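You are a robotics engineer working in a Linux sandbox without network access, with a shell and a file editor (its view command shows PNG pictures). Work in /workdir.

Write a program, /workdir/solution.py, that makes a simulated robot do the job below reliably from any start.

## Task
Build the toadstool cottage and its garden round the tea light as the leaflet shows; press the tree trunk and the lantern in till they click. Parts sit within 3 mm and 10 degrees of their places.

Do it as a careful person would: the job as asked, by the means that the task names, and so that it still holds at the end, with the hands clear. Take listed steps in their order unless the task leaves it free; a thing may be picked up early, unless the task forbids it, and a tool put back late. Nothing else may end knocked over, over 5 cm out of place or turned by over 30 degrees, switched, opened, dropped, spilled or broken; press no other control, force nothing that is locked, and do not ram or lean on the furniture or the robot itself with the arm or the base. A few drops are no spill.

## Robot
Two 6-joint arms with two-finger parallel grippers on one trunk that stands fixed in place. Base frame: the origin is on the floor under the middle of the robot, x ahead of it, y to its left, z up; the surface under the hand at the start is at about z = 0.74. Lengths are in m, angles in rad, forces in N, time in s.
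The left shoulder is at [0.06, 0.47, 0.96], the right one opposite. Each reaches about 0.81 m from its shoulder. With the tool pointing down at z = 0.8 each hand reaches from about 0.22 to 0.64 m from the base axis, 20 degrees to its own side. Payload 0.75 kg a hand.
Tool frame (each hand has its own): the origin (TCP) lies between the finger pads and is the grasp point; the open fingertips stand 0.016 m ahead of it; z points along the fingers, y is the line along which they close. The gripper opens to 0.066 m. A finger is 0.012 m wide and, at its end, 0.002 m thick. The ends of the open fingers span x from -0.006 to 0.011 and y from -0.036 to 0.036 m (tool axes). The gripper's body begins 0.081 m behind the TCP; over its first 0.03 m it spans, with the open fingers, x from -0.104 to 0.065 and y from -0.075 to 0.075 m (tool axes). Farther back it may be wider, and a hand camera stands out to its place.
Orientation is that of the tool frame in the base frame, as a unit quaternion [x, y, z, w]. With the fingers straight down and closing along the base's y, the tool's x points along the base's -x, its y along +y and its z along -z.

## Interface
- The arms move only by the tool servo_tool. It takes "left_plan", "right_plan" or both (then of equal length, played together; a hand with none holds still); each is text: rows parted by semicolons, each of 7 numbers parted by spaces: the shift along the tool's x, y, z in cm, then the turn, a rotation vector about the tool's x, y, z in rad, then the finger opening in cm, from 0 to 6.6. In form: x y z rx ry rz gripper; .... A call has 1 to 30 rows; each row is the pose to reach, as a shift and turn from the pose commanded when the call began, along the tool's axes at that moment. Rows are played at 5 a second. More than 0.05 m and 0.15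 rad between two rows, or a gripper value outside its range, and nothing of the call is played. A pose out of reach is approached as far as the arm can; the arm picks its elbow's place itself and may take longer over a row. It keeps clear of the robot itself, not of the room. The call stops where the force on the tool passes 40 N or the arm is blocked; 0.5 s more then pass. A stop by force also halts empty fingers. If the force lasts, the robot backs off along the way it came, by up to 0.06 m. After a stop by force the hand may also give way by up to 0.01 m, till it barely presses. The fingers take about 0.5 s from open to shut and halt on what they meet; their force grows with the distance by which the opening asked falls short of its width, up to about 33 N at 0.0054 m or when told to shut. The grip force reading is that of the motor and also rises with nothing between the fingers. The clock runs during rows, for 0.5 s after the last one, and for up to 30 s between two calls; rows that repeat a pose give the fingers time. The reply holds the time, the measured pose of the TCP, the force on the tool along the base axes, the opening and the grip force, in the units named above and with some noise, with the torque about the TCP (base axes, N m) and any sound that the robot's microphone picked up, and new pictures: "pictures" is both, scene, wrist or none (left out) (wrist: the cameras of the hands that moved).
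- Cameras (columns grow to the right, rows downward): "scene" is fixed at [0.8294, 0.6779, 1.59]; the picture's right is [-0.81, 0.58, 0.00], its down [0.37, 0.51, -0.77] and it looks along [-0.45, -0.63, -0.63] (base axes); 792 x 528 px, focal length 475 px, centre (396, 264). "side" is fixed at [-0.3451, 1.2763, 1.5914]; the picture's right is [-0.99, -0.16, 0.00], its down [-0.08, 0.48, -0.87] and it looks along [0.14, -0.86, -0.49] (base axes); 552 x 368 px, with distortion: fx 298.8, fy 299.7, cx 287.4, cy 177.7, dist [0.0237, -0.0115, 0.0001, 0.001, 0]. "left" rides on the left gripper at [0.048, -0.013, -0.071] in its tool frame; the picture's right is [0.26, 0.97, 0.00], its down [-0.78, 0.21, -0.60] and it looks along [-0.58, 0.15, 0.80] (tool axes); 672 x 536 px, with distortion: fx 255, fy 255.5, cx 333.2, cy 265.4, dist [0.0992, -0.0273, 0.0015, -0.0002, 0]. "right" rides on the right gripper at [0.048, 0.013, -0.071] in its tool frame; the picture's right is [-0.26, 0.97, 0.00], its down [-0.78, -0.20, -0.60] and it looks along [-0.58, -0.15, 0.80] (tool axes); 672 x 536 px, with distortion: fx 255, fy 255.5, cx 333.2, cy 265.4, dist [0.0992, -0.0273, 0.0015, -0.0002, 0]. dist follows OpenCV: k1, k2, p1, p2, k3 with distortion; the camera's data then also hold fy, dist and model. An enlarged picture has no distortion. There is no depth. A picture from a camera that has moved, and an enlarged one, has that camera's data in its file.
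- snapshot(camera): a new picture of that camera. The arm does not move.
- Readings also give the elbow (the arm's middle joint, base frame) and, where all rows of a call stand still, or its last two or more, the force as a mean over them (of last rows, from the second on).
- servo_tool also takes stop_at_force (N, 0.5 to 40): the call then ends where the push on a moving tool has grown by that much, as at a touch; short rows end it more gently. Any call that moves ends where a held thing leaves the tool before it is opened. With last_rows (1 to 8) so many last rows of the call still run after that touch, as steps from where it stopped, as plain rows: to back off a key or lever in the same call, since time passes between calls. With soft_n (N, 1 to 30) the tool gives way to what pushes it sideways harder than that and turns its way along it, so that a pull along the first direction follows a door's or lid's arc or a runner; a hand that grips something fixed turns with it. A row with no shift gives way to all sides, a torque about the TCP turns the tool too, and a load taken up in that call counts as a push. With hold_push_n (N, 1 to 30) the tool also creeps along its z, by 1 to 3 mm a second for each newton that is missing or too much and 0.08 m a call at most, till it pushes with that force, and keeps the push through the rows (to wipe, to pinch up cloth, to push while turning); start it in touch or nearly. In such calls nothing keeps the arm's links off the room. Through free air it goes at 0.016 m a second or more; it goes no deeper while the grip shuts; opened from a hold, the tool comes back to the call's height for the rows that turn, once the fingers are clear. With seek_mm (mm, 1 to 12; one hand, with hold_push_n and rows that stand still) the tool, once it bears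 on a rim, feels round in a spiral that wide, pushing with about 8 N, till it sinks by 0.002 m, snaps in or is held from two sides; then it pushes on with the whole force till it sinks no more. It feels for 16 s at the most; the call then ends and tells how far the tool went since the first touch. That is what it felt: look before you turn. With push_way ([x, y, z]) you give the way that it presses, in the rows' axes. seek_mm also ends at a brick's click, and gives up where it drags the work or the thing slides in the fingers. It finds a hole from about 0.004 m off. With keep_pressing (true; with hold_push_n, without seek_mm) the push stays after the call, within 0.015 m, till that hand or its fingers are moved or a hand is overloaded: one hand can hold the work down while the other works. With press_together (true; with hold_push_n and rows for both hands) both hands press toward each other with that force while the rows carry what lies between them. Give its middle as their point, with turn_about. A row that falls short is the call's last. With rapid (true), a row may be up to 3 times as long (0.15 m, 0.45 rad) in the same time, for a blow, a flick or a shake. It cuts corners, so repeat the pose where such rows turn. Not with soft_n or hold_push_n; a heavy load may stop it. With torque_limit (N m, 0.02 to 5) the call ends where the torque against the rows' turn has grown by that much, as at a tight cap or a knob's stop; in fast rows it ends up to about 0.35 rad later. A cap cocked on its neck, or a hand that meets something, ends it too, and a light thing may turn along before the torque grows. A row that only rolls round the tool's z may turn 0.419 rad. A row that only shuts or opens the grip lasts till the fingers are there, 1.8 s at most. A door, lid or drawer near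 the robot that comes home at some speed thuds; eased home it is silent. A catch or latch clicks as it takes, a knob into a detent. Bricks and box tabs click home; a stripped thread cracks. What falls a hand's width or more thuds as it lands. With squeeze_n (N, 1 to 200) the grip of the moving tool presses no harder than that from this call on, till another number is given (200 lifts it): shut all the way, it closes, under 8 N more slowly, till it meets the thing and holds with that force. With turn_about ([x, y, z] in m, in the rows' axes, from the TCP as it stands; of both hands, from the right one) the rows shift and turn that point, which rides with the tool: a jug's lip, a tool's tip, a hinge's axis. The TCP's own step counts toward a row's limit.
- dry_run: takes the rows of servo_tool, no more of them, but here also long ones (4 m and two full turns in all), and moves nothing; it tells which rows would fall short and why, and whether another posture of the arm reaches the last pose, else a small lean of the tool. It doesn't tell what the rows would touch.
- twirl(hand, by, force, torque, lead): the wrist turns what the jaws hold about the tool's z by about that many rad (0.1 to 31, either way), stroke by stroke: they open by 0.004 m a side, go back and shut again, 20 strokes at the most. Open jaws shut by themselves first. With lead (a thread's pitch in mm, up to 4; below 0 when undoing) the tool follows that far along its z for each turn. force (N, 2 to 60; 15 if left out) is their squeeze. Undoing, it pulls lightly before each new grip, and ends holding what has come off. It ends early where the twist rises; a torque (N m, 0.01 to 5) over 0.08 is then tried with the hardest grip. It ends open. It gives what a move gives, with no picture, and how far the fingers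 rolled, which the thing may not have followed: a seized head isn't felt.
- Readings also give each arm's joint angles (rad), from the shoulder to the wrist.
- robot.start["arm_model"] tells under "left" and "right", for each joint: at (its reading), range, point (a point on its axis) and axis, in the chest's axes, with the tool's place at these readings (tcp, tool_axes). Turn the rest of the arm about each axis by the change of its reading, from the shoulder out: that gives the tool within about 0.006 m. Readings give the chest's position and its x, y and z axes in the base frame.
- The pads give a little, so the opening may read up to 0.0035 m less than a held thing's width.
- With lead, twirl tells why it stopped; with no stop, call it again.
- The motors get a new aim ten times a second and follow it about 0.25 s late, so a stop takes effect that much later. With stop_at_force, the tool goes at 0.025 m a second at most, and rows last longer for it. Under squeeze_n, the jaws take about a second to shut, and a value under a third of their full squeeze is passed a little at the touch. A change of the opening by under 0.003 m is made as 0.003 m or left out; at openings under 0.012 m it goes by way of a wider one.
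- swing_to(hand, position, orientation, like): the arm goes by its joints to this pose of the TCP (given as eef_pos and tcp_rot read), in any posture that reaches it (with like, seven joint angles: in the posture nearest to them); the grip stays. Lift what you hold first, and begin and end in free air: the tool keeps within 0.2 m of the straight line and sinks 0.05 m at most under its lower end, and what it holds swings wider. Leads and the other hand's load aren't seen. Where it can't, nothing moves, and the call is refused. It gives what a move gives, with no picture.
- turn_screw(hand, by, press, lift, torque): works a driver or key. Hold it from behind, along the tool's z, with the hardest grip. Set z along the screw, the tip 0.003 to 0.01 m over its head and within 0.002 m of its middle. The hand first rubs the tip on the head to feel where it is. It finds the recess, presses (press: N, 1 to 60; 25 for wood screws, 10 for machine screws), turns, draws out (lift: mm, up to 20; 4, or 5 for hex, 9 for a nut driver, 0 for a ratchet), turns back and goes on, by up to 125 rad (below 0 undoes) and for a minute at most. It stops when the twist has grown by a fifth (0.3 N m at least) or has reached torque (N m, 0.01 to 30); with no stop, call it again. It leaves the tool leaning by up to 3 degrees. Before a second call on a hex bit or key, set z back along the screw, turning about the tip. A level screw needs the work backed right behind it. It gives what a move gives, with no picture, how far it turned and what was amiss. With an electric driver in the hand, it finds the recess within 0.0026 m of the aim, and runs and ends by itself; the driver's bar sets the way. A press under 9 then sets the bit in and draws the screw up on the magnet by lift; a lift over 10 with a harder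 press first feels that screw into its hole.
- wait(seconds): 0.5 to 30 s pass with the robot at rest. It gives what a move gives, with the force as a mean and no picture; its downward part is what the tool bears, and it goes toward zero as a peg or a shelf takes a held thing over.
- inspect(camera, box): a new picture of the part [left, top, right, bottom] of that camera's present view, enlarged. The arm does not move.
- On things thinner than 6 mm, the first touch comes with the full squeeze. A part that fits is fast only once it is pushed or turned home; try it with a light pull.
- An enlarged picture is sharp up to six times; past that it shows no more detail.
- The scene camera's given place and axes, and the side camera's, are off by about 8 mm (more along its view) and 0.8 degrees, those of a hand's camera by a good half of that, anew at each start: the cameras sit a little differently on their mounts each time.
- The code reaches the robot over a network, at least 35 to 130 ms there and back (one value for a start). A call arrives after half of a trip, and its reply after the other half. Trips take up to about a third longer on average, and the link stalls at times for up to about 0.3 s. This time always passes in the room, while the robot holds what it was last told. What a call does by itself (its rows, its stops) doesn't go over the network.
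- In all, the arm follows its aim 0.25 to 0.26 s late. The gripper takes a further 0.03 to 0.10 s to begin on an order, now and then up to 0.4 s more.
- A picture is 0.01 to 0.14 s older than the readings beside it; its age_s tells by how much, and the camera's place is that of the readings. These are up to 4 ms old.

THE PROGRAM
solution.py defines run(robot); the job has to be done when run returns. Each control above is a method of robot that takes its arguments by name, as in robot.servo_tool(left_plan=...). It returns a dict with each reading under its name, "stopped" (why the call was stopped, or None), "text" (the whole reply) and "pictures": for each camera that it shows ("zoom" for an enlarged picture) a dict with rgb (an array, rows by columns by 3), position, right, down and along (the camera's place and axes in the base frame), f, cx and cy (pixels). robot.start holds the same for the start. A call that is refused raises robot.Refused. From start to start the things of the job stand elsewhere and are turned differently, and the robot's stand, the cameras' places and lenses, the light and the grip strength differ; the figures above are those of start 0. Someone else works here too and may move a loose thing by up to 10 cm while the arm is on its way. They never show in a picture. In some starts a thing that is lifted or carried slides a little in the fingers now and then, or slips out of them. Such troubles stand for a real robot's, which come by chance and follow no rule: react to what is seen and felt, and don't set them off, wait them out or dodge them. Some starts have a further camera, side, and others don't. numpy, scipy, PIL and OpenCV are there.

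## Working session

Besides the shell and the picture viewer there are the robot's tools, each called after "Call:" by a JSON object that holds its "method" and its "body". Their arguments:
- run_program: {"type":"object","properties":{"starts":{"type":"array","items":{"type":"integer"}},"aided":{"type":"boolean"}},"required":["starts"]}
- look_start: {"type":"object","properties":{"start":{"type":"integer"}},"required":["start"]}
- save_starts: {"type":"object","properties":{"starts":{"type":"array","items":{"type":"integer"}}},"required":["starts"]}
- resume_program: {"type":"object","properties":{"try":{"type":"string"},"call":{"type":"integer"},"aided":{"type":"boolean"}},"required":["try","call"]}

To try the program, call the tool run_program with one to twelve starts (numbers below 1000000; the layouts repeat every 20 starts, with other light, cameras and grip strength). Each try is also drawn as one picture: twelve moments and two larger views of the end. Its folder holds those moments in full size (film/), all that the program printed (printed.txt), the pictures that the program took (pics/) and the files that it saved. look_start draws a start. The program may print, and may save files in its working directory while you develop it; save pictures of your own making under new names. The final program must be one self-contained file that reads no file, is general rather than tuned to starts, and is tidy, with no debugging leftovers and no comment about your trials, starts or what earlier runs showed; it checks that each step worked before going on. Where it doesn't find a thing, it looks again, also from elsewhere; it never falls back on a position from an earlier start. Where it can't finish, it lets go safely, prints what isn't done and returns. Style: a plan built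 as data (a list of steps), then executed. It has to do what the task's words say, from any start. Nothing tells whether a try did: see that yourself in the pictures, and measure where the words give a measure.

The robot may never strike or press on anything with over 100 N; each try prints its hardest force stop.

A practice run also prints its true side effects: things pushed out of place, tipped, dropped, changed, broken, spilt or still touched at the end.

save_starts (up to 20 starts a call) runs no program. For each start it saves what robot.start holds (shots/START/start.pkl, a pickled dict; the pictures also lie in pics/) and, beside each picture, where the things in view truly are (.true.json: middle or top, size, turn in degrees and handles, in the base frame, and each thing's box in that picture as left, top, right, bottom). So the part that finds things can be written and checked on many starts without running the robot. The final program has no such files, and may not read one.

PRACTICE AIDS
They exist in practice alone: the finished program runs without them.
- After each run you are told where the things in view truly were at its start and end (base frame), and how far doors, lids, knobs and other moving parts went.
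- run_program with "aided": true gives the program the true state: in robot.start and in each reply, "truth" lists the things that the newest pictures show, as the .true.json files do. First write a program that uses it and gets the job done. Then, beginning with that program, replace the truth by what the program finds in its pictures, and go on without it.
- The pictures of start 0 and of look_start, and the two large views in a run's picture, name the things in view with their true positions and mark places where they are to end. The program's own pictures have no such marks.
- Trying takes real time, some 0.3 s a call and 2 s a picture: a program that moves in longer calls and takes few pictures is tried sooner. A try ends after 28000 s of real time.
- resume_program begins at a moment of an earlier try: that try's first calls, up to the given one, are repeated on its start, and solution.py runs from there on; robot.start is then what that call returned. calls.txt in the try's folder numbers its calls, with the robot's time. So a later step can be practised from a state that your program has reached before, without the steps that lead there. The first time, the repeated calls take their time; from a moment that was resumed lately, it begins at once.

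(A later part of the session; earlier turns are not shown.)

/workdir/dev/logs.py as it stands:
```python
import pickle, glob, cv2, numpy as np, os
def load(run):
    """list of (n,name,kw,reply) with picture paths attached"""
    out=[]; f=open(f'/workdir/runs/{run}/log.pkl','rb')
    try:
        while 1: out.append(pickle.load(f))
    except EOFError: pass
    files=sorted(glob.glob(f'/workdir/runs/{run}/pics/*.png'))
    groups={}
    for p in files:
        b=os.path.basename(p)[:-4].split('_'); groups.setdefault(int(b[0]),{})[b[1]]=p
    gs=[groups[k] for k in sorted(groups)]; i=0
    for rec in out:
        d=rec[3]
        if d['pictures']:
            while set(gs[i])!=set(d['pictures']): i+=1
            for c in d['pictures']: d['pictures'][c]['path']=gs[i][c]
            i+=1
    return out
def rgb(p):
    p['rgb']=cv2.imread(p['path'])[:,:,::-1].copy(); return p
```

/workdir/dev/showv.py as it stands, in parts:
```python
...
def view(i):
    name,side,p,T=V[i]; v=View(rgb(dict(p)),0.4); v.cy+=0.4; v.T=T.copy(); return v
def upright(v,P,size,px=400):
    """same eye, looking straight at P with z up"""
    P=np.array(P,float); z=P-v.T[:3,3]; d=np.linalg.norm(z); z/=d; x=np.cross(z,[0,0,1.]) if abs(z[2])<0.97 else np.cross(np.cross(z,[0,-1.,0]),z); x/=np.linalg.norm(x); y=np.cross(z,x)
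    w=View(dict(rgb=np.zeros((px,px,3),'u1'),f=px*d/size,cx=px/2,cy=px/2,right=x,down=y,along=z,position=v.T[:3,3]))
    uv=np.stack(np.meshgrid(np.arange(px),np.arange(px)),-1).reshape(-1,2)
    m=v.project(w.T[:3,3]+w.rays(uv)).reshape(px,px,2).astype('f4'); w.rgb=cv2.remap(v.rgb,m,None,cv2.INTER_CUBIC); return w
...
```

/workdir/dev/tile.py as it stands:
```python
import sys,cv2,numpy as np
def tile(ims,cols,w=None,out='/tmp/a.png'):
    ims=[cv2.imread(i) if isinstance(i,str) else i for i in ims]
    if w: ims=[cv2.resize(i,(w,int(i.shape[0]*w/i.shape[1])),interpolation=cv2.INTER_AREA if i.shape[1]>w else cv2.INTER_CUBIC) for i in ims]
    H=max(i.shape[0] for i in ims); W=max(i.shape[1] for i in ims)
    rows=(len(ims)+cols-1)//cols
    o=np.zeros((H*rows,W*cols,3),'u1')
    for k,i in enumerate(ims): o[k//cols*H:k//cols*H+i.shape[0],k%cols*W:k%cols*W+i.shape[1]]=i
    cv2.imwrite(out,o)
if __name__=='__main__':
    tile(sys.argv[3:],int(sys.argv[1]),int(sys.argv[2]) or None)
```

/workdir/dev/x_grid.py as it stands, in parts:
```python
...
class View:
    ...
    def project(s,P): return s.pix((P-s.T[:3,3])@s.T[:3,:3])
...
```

View /tmp/b.png

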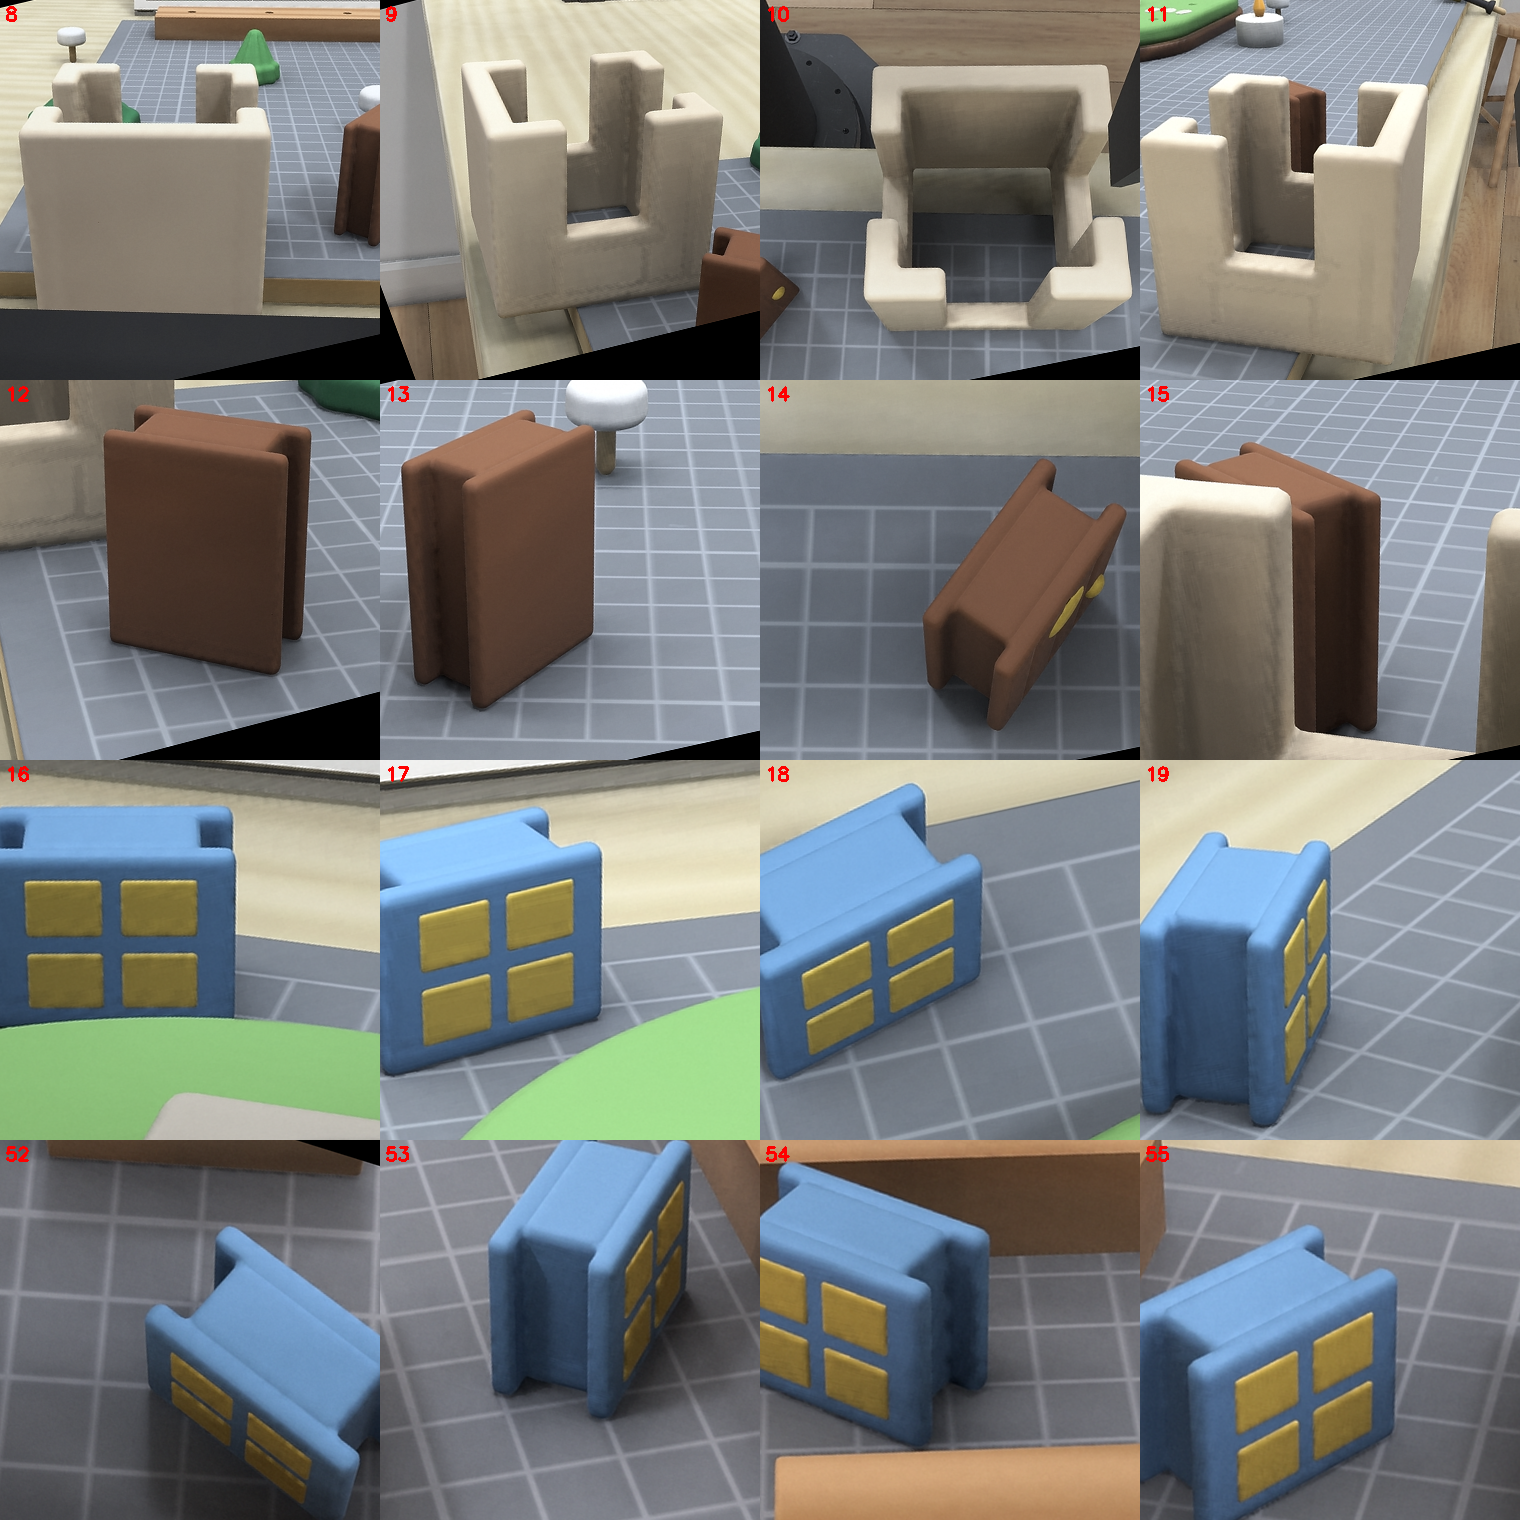

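View /tmp/a.png

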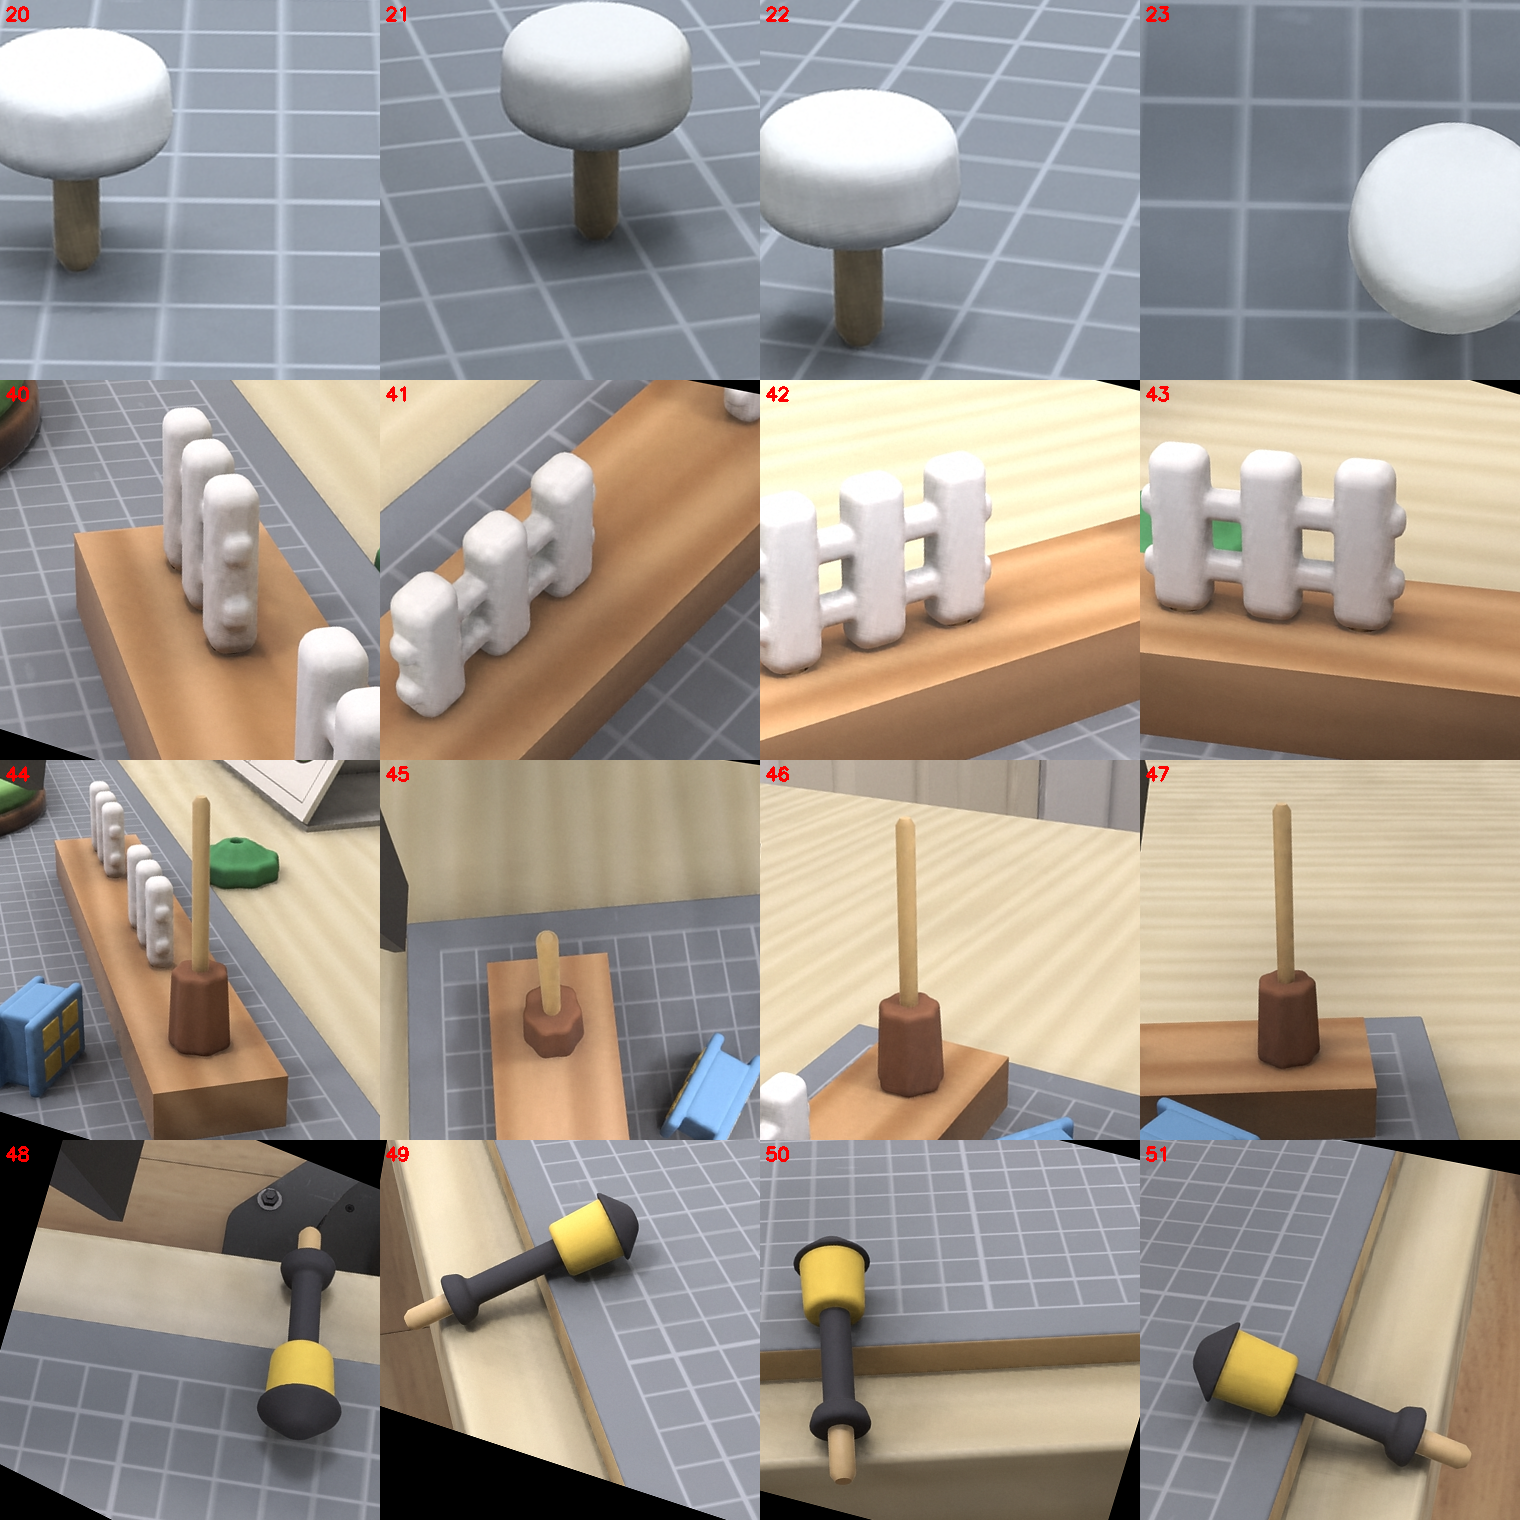

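```bash
cd /workdir; python3 - <<'EOF'
import pickle
V=pickle.load(open('/tmp/V.pkl','rb'))
for v in V: v[3][1,3]-=0.01
pickle.dump(V,open('dev/V.pkl','wb'))
EOF
python3 dev/showv.py base light large small roof med
```

```text
(no output)
```

View /tmp/a.png

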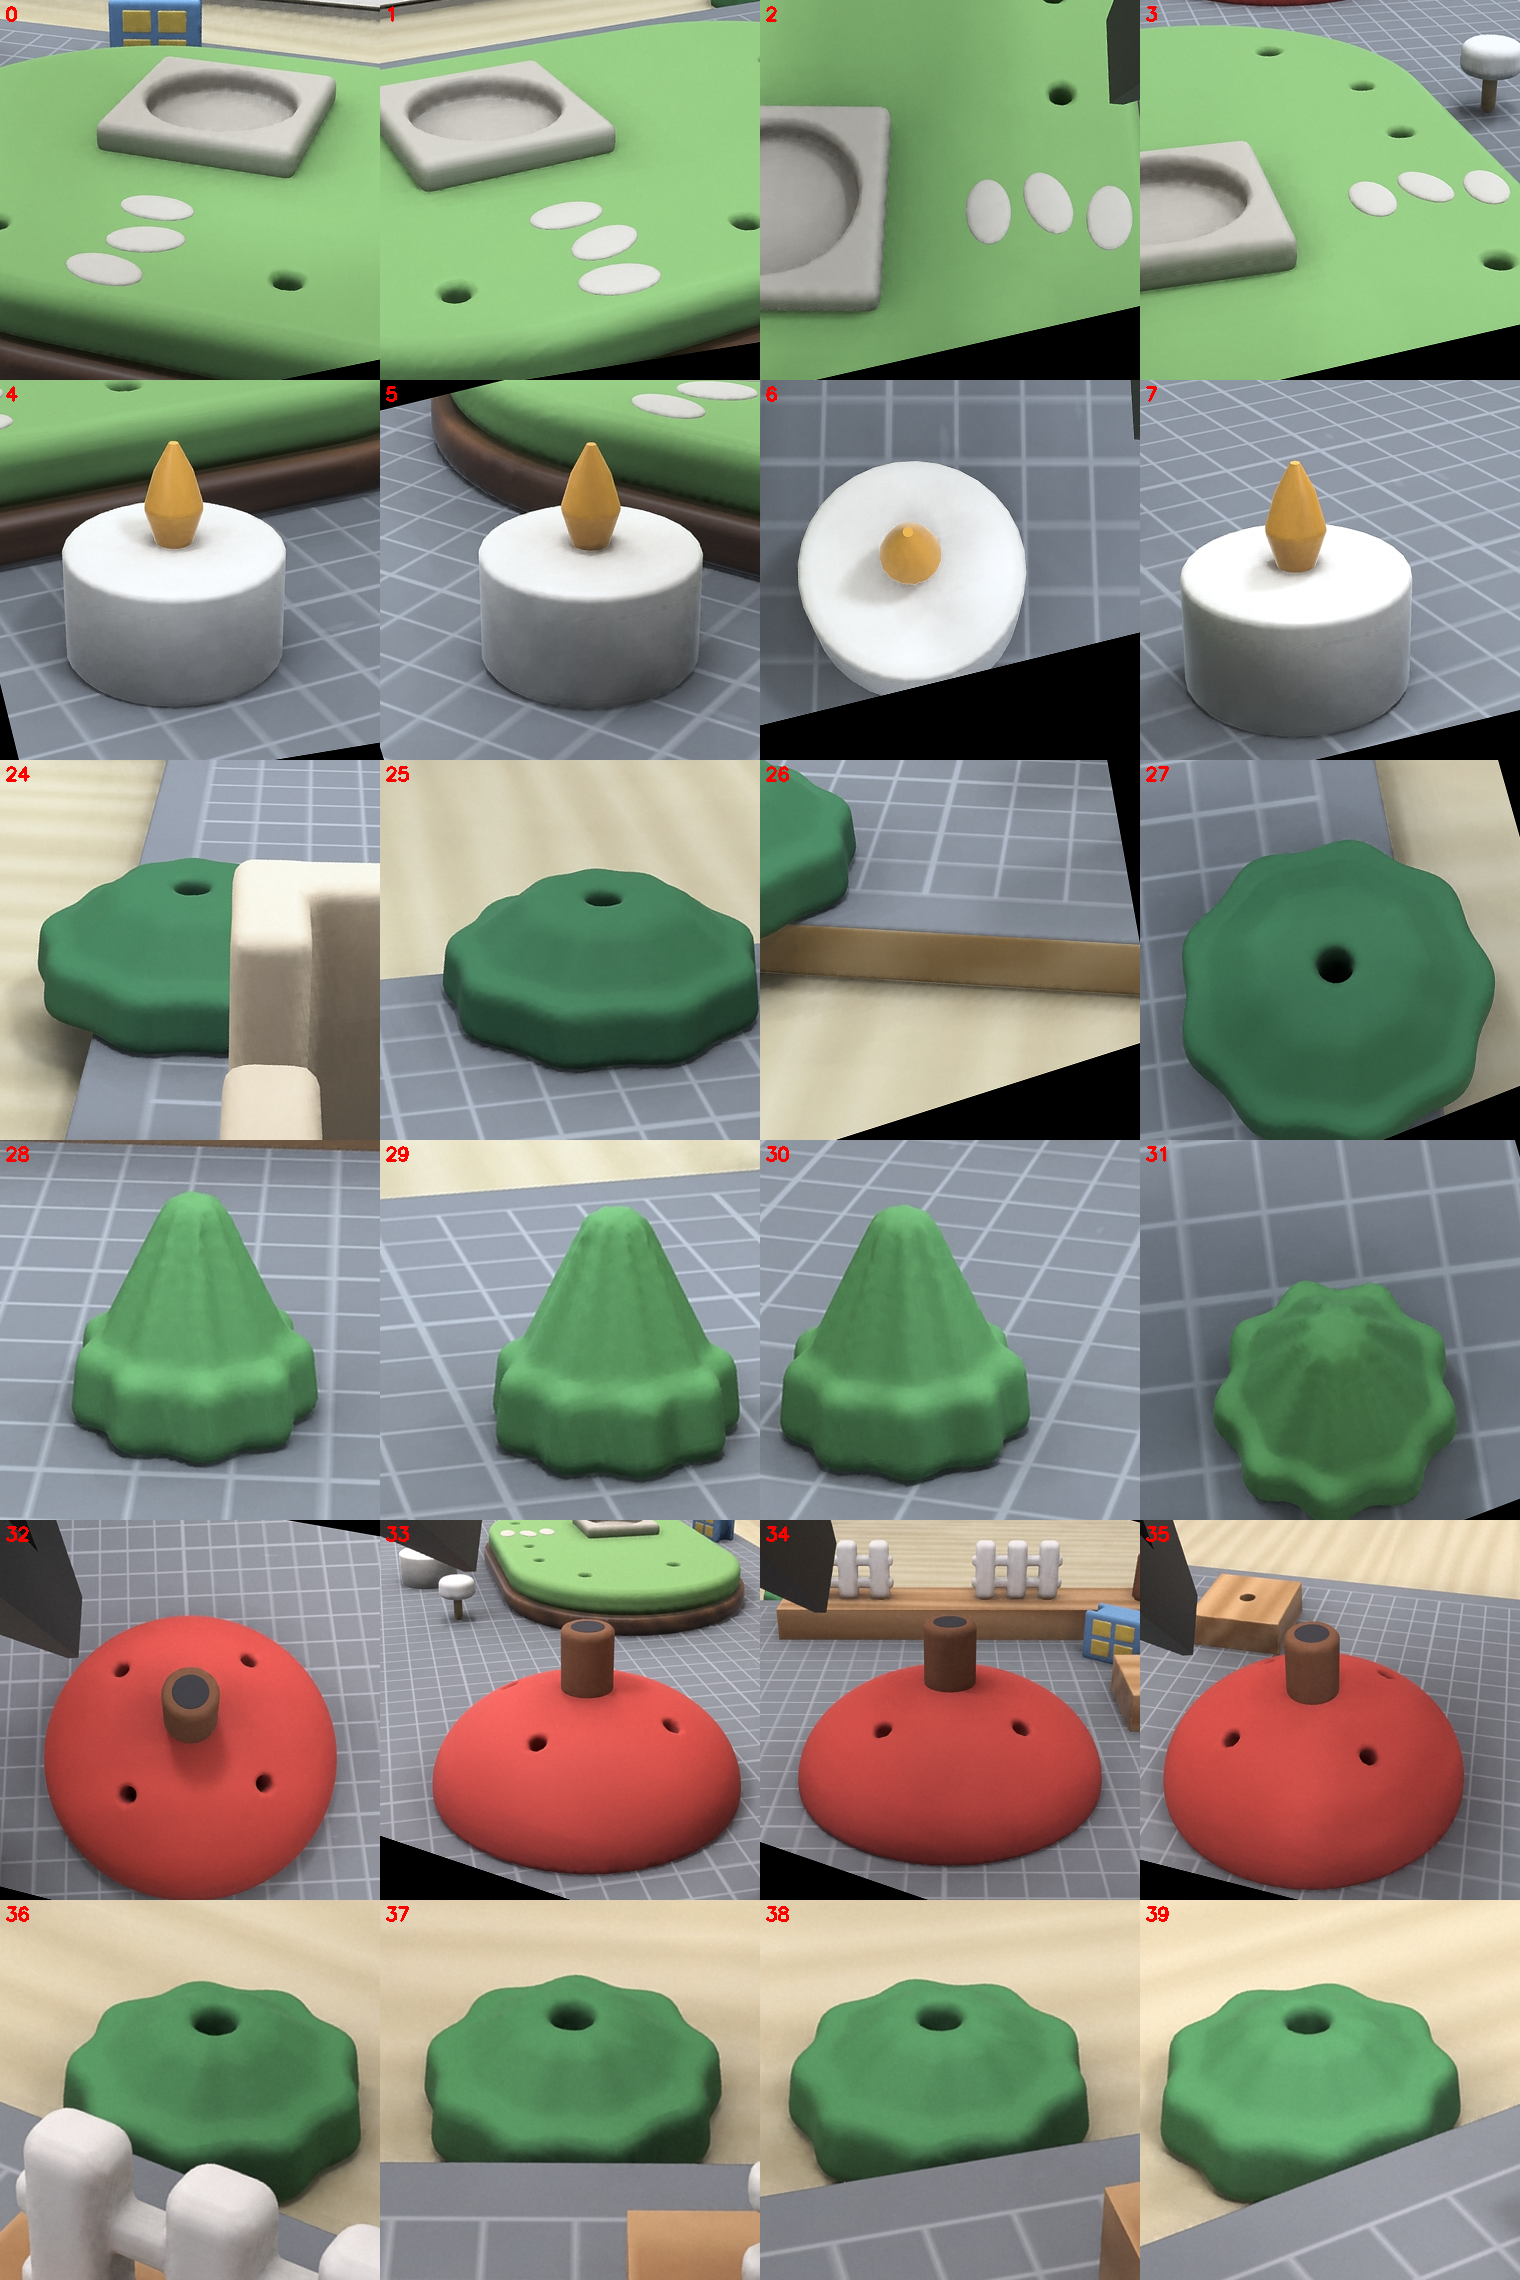

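```bash
mkdir -p /workdir/src; cd /workdir; cat > src/a_geom.py <<'EOF'
import copy
from dataclasses import dataclass

import cv2
import numpy as np
from scipy.spatial import ConvexHull
from scipy.spatial.transform import Rotation

MM = 0.001
DEG = np.pi / 180
UP = np.array([0.0, 0.0, 1.0])


# ---------------------------------------------------------------- rigid motions

def norm(v):
    return np.linalg.norm(v, axis=-1)


def unit(v):
    v = np.asarray(v, float)
    return v / np.maximum(norm(v), 1e-12)[..., None]


def turn(vector):
    return cv2.Rodrigues(np.asarray(vector, float))[0]


def turn_vector(R):
    return Rotation.from_matrix(R).as_rotvec()


def angle_between(a, b):
    return np.arccos(np.clip(np.sum(unit(a) * unit(b), axis=-1), -1, 1))


def rot_x(a):
    return turn([a, 0, 0])


def rot_y(a):
    return turn([0, a, 0])


def rot_z(a):
    return turn([0, 0, a])


def shortest_turn(a, b):
    """The least rotation that takes direction a to direction b."""
    axis = np.cross(a, b)
    if norm(axis) < 1e-9:
        axis = np.cross(a, [0.6, 0.48, 0.64])
    return turn(unit(axis) * angle_between(a, b))


def pose(R=None, p=(0, 0, 0)):
    T = np.eye(4)
    if R is not None:
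        T[:3, :3] = R
    T[:3, 3] = p
    return T


def inverse(T):
    return pose(T[:3, :3].T, -T[:3, :3].T @ T[:3, 3])


def apply(T, points):
    return np.asarray(points) @ T[:3, :3].T + T[:3, 3]


def shifted(T, shift):
    return pose(T[:3, :3], T[:3, 3] + shift)


def nudged(T, step):
    """T turned about its own origin by step[:3] and shifted by step[3:], both in world axes."""
    return pose(turn(step[:3]) @ T[:3, :3], T[:3, 3] + step[3:])


def difference(T, T0):
    """The step that nudges T0 to T."""
    return np.r_[turn_vector(T[:3, :3] @ T0[:3, :3].T), T[:3, 3] - T0[:3, 3]]


def certainty(turn_sigma, shift_sigma):
    """Information matrix of a pose that is known to these standard deviations."""
    return np.diag(np.r_[np.ones(3) / np.square(turn_sigma), np.ones(3) / np.square(shift_sigma)])


EOF
cat > src/b_shape.py <<'EOF'
# ---------------------------------------------------------------- shapes: unions of convex pieces

@dataclass
class Piece:
    colour: str
    points: np.ndarray
    normals: np.ndarray = None      # of the planes that bound it; a flat mark has none
    facing: np.ndarray = None       # a flat mark shows only to this side

    def moved(self, R=None, p=(0, 0, 0)):
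        R = np.eye(3) if R is None else R
        return Piece(self.colour, self.points @ R.T + p,
                     *(None if v is None else v @ R.T for v in (self.normals, self.facing)))


def circle(count):
    a = np.arange(count) * 2 * np.pi / count
    return np.c_[np.cos(a), np.sin(a)]


def hull_normals(points):
    normals = ConvexHull(points).equations[:, :3]
    return normals[np.unique(np.round(normals, 2) + 0.0, axis=0, return_index=True)[1]]


def rounded(corners, steps=3):
    """A profile from corners (radius, height, fillet), each fillet replaced by a curve."""
    c = np.array(corners, float)
    around = np.vstack([[0, c[0, 1]], c[:, :2], [0, c[-1, 1]]])
    out = []
    for before, corner, after, fillet in zip(around, around[1:], around[2:], c[:, 2]):
        a, b = corner + unit(before - corner) * fillet, corner + unit(after - corner) * fillet
        for t in np.linspace(0, 1, steps + 1) if fillet else [0]:
            weights = np.array([(1 - t) ** 2, 1.414 * t * (1 - t), t * t])
            out.append(weights @ [a, corner, b] / weights.sum())
    return np.array(out)


def lathe(colour, corners, stretch=0, count=40):
    """A convex body of revolution about z; stretch draws its two halves apart along y."""
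    def spin(profile, n):
        ring = circle(n)
        points = np.vstack([np.c_[ring * r, np.full(n, z)] for r, z in profile])
        return np.vstack([points + [0, stretch, 0], points - [0, stretch, 0]]) if stretch else points
    profile = rounded(corners)
    return Piece(colour, spin(profile, count), hull_normals(spin(rounded(corners, 1), 12 + 8 * (profile[:, 0].max() > 20))))


def block(colour, low, high, fillet=0.0):
    """A box with rounded edges."""
    signs = np.array([[x, y, z] for x in (-1, 1) for y in (-1, 1) for z in (-1, 1)])
    ball = unit([[x, y, z] for x in (0, 0.5, 1) for y in (0, 0.5, 1) for z in (0, 0.5, 1) if max(x, y, z) == 1])
    middle, half = (np.add(low, high)) / 2, np.abs(np.subtract(high, low)) / 2
    corner = half - fillet + (ball * fillet if fillet else np.zeros((1, 3)))
    return Piece(colour, middle + (signs[:, None] * corner).reshape(-1, 3), np.vstack([np.eye(3), -np.eye(3)]))


def solid(colour, points):
    points = np.array(points, float)
    return Piece(colour, points, hull_normals(points))


def mark(colour, outline):
    """A flat convex mark in the plane z = 0 that faces up."""
    return Piece(colour, np.c_[outline, np.zeros(len(outline))], facing=UP)


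def disc(colour, radius):
    return mark(colour, circle(24) * radius)


class Shape:
    """A rigid thing, given by pieces in millimetres and kept in metres."""

    def __init__(self, pieces):
        self.pieces = pieces
        self.colours = np.array([p.colour for p in pieces])
        self.points = np.vstack([p.points for p in pieces]) * MM
        self.bounds = np.cumsum([0] + [len(p.points) for p in pieces])
        self.solids = np.array([i for i, p in enumerate(pieces) if p.normals is not None])
        bodies = [pieces[i] for i in self.solids]
        self.normals = np.vstack([p.normals for p in bodies])
        self.offsets = np.concatenate([(p.points @ p.normals.T).max(0) for p in bodies]) * MM
        self.first_plane = np.cumsum([0] + [len(p.normals) for p in bodies])[:-1]
        self.low, self.high = self.points.min(0), self.points.max(0)
        self.centre = (self.low + self.high) / 2
        self.radius = norm(self.points - self.centre).max()

    def distance(self, points):
        """A lower bound of each point's distance from the shape, negative inside."""
        return np.maximum.reduceat(points @ self.normals.T - self.offsets, self.first_plane, axis=1).min(1)

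    def entries(self, eye, points):
        """For each ray from the eye through a point and each solid piece: where it enters (1 at the point), or inf."""
        slope = ((points - eye) @ self.normals.T).astype(np.float32)
        slope[slope == 0] = 1e-12
        t = (self.offsets - self.normals @ eye).astype(np.float32) / slope
        enter = np.maximum.reduceat(np.where(slope < 0, t, 0), self.first_plane, axis=1)
        leave = np.minimum.reduceat(np.where(slope > 0, t, np.inf), self.first_plane, axis=1)
        return np.where(enter < leave, enter, np.inf)

    def outline(self, T, spacing):
        """Points on the visible outlines of the pieces; T is the shape's pose in the camera's frame.

        Gives the points, the outward normals of their planes of sight (both in the shape's frame), each
        point's piece, and the piece that shows beside it (-1 for the background).
        """
        seen = apply(T, self.points)
        flat = (seen[:, :2] / np.maximum(seen[:, 2:], 1e-3)).astype(np.float32)
        eye = inverse(T)[:3, 3]
        first, second, share, owner = [], [], [], []
        for i, piece in enumerate(self.pieces):
            lo, hi = self.bounds[i:i + 2]
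            if piece.facing is not None and piece.facing @ unit(eye - self.points[lo]) < 0.25:
                continue
            a = lo + cv2.convexHull(flat[lo:hi] * 1000, returnPoints=False)[:, 0]
            b = np.roll(a, -1)
            ends = np.cumsum(norm(flat[b] - flat[a]))
            count = int(np.clip(ends[-1] / spacing, 8, 160))
            along = (np.arange(count) + 0.5) / count * ends[-1]
            k = np.minimum(np.searchsorted(ends, along), len(a) - 1)
            first.append(a[k])
            second.append(b[k])
            share.append(1 - (ends[k] - along) / np.maximum(norm(flat[b[k]] - flat[a[k]]), 1e-9))
            owner.append(np.full(count, i))
        first, second, share, owner = map(np.concatenate, (first, second, share, owner))
        edge = self.points[second] - self.points[first]
        points = self.points[first] + edge * share[:, None]
        outward = unit(np.cross(edge, points - eye))
        entry = self.entries(eye, points + outward * 0.3 * MM)
        entry[owner[:, None] == self.solids] = np.inf
        nearest = entry.min(1)
        beside = np.where(np.isfinite(nearest), self.solids[entry.argmin(1)], -1)
        is_mark = ~np.isin(owner, self.solids)
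        hidden = (nearest - 1) * norm(points - eye) < np.where(is_mark, -4 * MM, -0.5 * MM)
        keep = ~hidden & ((beside < 0) | (self.colours[beside] != self.colours[owner]))
        return points[keep], outward[keep], owner[keep], beside[keep], (first[keep], second[keep], share[keep])


class Body:
    """A shape at a pose in the world."""

    def __init__(self, shape, T):
        self.shape, self.T = shape, T

    @property
    def centre(self):
        return apply(self.T, self.shape.centre)

    def hides(self, eye, points):
        rays = points - eye
        t = np.clip(np.sum((self.centre - eye) * rays, 1) / np.sum(rays * rays, 1), 0, 1)
        near = norm(eye + rays * t[:, None] - self.centre) < self.shape.radius
        if near.any():
            back = inverse(self.T)
            entry = self.shape.entries(apply(back, eye), apply(back, points[near])).min(1)
            near[near] = (entry - 1) * norm(rays[near]) < -1.0 * MM
        return near


EOF
cat > dev/dims.py <<'EOF'
"""measure the parts: joint fit of dimensions and pose on multi-view close-ups"""
import sys,pickle; sys.path.insert(0,'/workdir/dev')
exec(open('/workdir/src/a_geom.py').read()+open('/workdir/src/b_shape.py').read())
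import showv
from tile import tile
np.set_printoptions(precision=2,suppress=True,linewidth=200)
def measure(v,X,Nw,reach):
    u=v.project(X); e=v.project(X+Nw*1e-3)-u; sc=norm(e); 
    tan=np.cross(Nw,unit(X-v.T[:3,3])); t=unit(v.project(X+tan*1e-3)-u); n=np.c_[t[:,1],-t[:,0]]; n*=np.sign((n*e).sum(1))[:,None]; sc=(n*e).sum(1)
    step=max(reach*np.median(sc)/14,0.5); s=np.arange(-20,21)*step
    img=cv2.GaussianBlur(v.rgb.astype('f4'),(0,0),max(0.8,step*0.5)); prof=0
    for k in (-2,0,2):
        m=(u[:,None]+n[:,None]*s[None,:,None]+t[:,None]*k).astype('f4'); prof=prof+cv2.remap(img,m,None,cv2.INTER_LINEAR,borderMode=cv2.BORDER_REPLICATE)/3
    g=prof[:,2:]-prof[:,:-2]; g=g-0.6*g.mean(2,keepdims=True); mag=norm(g)*np.exp(-0.5*(s[1:-1]/step/12)**2)
    k=mag[:,1:-1].argmax(1)+1; i=np.arange(len(k)); g=norm(g); a,b,c=g[i,k-1],g[i,k],g[i,k+1]
    off=(s[1:-1][k]+step*np.clip(0.5*(a-c)/np.minimum(a-2*b+c,-1e-6),-1,1))
    ok=(u>8).all(1)&(u[:,0]<v.w-8)&(u[:,1]<v.h-8)&(b>2.0)
    return off/sc*1e-3,ok,u,n,sc
def fitdims(make,theta,groups,fixed=(),reach=(4,2.5,1.5,1,0.7,0.5,0.5,0.5),upright=True,prior=1.0,flat=True,show=True,size=0.06,skip=()):
    """groups: list of (views, T)"""
    names=list(theta); th=np.array([theta[n] for n in names],float); th0=th.copy(); Ts=[T.copy() for _,T in groups]
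    free=[i for i,n in enumerate(names) if n not in fixed]; nv=sum(len(g[0]) for g in groups); dv=np.zeros((nv,3))
    mk=lambda th:Shape(make(**dict(zip(names,th))))
    for it,rc in enumerate(reach):
        S=mk(th); dS=[(np.vstack([p.points for p in make(**dict(zip(names,th+0.01*np.eye(len(th))[i])))])*MM-S.points)/0.01 for i in free]
        n=len(free)+6*len(groups)+3*nv; Hs=np.zeros((n,n)); b=np.zeros(n); stats=[]; ims=[]; iv=0
        for gi,(views,_) in enumerate(groups):
          T=Ts[gi]
          for v in views:
            Tv=shifted(T,dv[iv])
            P,N,own,bes,(f,s,sh)=S.outline(inverse(v.T)@Tv,6/v.f); X=apply(Tv,P); Nw=N@T[:3,:3].T
            r,ok,u,n2,sc=measure(v,X,Nw,rc); ok&=~np.isin(S.colours[own],skip)
            J=np.zeros((len(r),n))
            for k,d in enumerate(dS): J[:,k]=((d[f]*(1-sh)[:,None]+d[s]*sh[:,None])*N).sum(1)
            o=len(free)+6*gi; J[:,o:o+3]=np.cross(X-Tv[:3,3],Nw); J[:,o+3:o+6]=Nw; o=len(free)+6*len(groups)+3*iv; J[:,o:o+3]=Nw; iv+=1
            w=ok/(1+(r/(rc*0.3e-3))**2)**2/(0.3e-3)**2
            Hs+=J.T@(J*w[:,None]); b+=J.T@(w*r); stats.append(r[ok])
            if it==len(reach)-1 and show:
                w_=showv.upright(v,apply(Tv,S.centre),size,px=380); im=w_.rgb[:,:,::-1].copy()
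                for p,rr in zip(w_.project(X[ok]),r[ok]): cv2.circle(im,tuple(np.int32(p*8)),9,(0,255,0) if abs(rr)<0.12e-3 else (0,0,255) if rr>0 else (255,0,255),-1,cv2.LINE_AA,3)
                ims.append(im)
        pw=1/prior**2 if it>1 else 1e4
        Hs[range(len(free)),range(len(free))]+=pw; b[:len(free)]+=pw*(th0-th)[free]*(it>1)
        for gi in range(len(groups)):
            o=len(free)+6*gi; d=np.array([1e10*upright+10,1e10*upright+10,10,1e3,1e3,1e13*flat+1e3]); Hs[o:o+6,o:o+6]+=np.diag(d)
        o=len(free)+6*len(groups); Hs[o:,o:]+=np.eye(3*nv)/(0.1e-3)**2; b[o:]-=dv.ravel()/(0.1e-3)**2
        dx=np.linalg.solve(Hs,b); th[free]+=dx[:len(free)]; dv+=dx[o:].reshape(-1,3)
        for gi in range(len(groups)): Ts[gi]=nudged(Ts[gi],dx[len(free)+6*gi:][:6])
    r=np.concatenate(stats)
    print('dims',{n:round(float(t),2) for n,t in zip(names,th)},'mad %.3f'%(1.48e3*np.median(abs(r))),'view shifts %.2f'%(abs(dv).max()*1e3))
    for T in Ts: print('   pose',T[:3,3]*1e3,np.degrees(turn_vector(T[:3,:3])))
    return ims
def P(x,y,z,yaw=0): return pose(rot_z(yaw*DEG),[x,y,z])
def VS(*ii): return [showv.view(i) for i in ii]
EOF
cat > /tmp/t.py <<'EOF'
exec(open('/workdir/dev/dims.py').read())
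ims=[]
def light(r,h,fr0,fr1,fz1,fr2,fz2,fr3,top): return [lathe('white',[(r,0,0.3),(r,h,0.7)]),lathe('flame',[(fr0,h,0),(fr1,fz1,0),(fr2,fz2,0),(fr3,top,0)])]
ims+=fitdims(light,dict(r=15,h=16,fr0=2.2,fr1=3.8,fz1=21,fr2=2.8,fz2=26,fr3=0.6,top=31),[(VS(4,5,6,7),P(0.431,0.011,0.749))],reach=(6,4,2.5,1.5,1,0.7,0.5,0.5,0.5),size=0.05)[:2]
def spot(r,z0,h,f0,f1,pr,pt,pz): return [lathe('white',[(r,z0,f0),(r,h,f1)]),lathe('peg',[(pt,0,0),(pr,pz,0),(pr,z0,0)])]
ims+=fitdims(spot,dict(r=8.5,z0=12,h=20,f0=1.5,f1=2.5,pr=2,pt=1.2,pz=1),[(VS(20,21,22,23),P(0.422,0.208,0.749))],size=0.03)[:2]
def wall(a,t,h,f,dw,dz,ww,wz):
    b=a-t
    return [block('wall',(b,-a,0),(a,a,h),f),block('wall',(-a,-a,0),(-b,a,dz),f)]+[p for s in(1,-1) for p in (block('wall',(-a,s*dw,0),(-b,s*a,h),f),block('wall',(-a,s*b,0),(-ww,s*a,h),f),block('wall',(ww,s*b,0),(a,s*a,h),f),block('wall',(-a,s*b,0),(a,s*a,wz),f))]
ims+=fitdims(wall,dict(a=28,t=7,h=50,f=1.5,dw=10,dz=5,ww=9,wz=22),[(VS(9,10,11),P(0.322,0.289,0.749,92+90))],size=0.1)
def panel(w,h,t,ft,bw,f): return [block('x',(-t,-w,0),(-t+ft,w,h),f),block('x',(t-ft,-w,0),(t,w,h),f),block('x',(-t+0.5,-bw,0),(t-0.5,bw,h),f)]
ims+=fitdims(panel,dict(w=14,h=35.5,t=7,ft=3,bw=10,f=1),[(VS(12,13,14),P(0.347,0.223,0.749,145+90))],size=0.055)
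ims+=fitdims(panel,dict(w=13,h=20,t=7,ft=3,bw=9,f=1),[(VS(18,19),P(0.615,0.068,0.749,107+90)),(VS(52,53,54,55),P(0.557,-0.28,0.749,-125+90))],size=0.04)[1:3]
tile(ims,4)
EOF
python3 /tmp/t.py
```

```text
dims {'r': 14.99, 'h': 16.42, 'fr0': 2.14, 'fr1': 3.91, 'fz1': 22.04, 'fr2': 2.85, 'fz2': 26.56, 'fr3': 0.68, 'top': 31.12} mad 0.042 view shifts 0.06
   pose [435.99  10.96 749.  ] [-0.   -0.   -5.47]
dims {'r': 8.46, 'z0': 11.88, 'h': 20.17, 'f0': 1.22, 'f1': 2.38, 'pr': 1.91, 'pt': 1.87, 'pz': 0.98} mad 0.564 view shifts 0.04
   pose [423.01 207.82 749.  ] [-0.   0.   5.1]
dims {'a': 27.98, 't': 6.97, 'h': 50.26, 'f': 1.82, 'dw': 10.2, 'dz': 5.01, 'ww': 8.92, 'wz': 22.04} mad 0.825 view shifts 0.01
   pose [321.46 288.83 749.  ] [   0.     -0.   -178.72]
dims {'w': 13.85, 'h': 36.55, 't': 6.86, 'ft': 2.78, 'bw': 10.28, 'f': 0.97} mad 0.170 view shifts 0.10
   pose [348.74 222.62 749.  ] [  -0.     -0.   -123.72]
dims {'w': 12.63, 'h': 20.37, 't': 6.59, 'ft': 2.54, 'bw': 8.84, 'f': 0.67} mad 0.592 view shifts 0.05
   pose [616.03  68.81 749.  ] [  -0.     -0.   -167.04]
   pose [ 556.91 -279.96  749.  ] [  0.     0.   -35.85]
```

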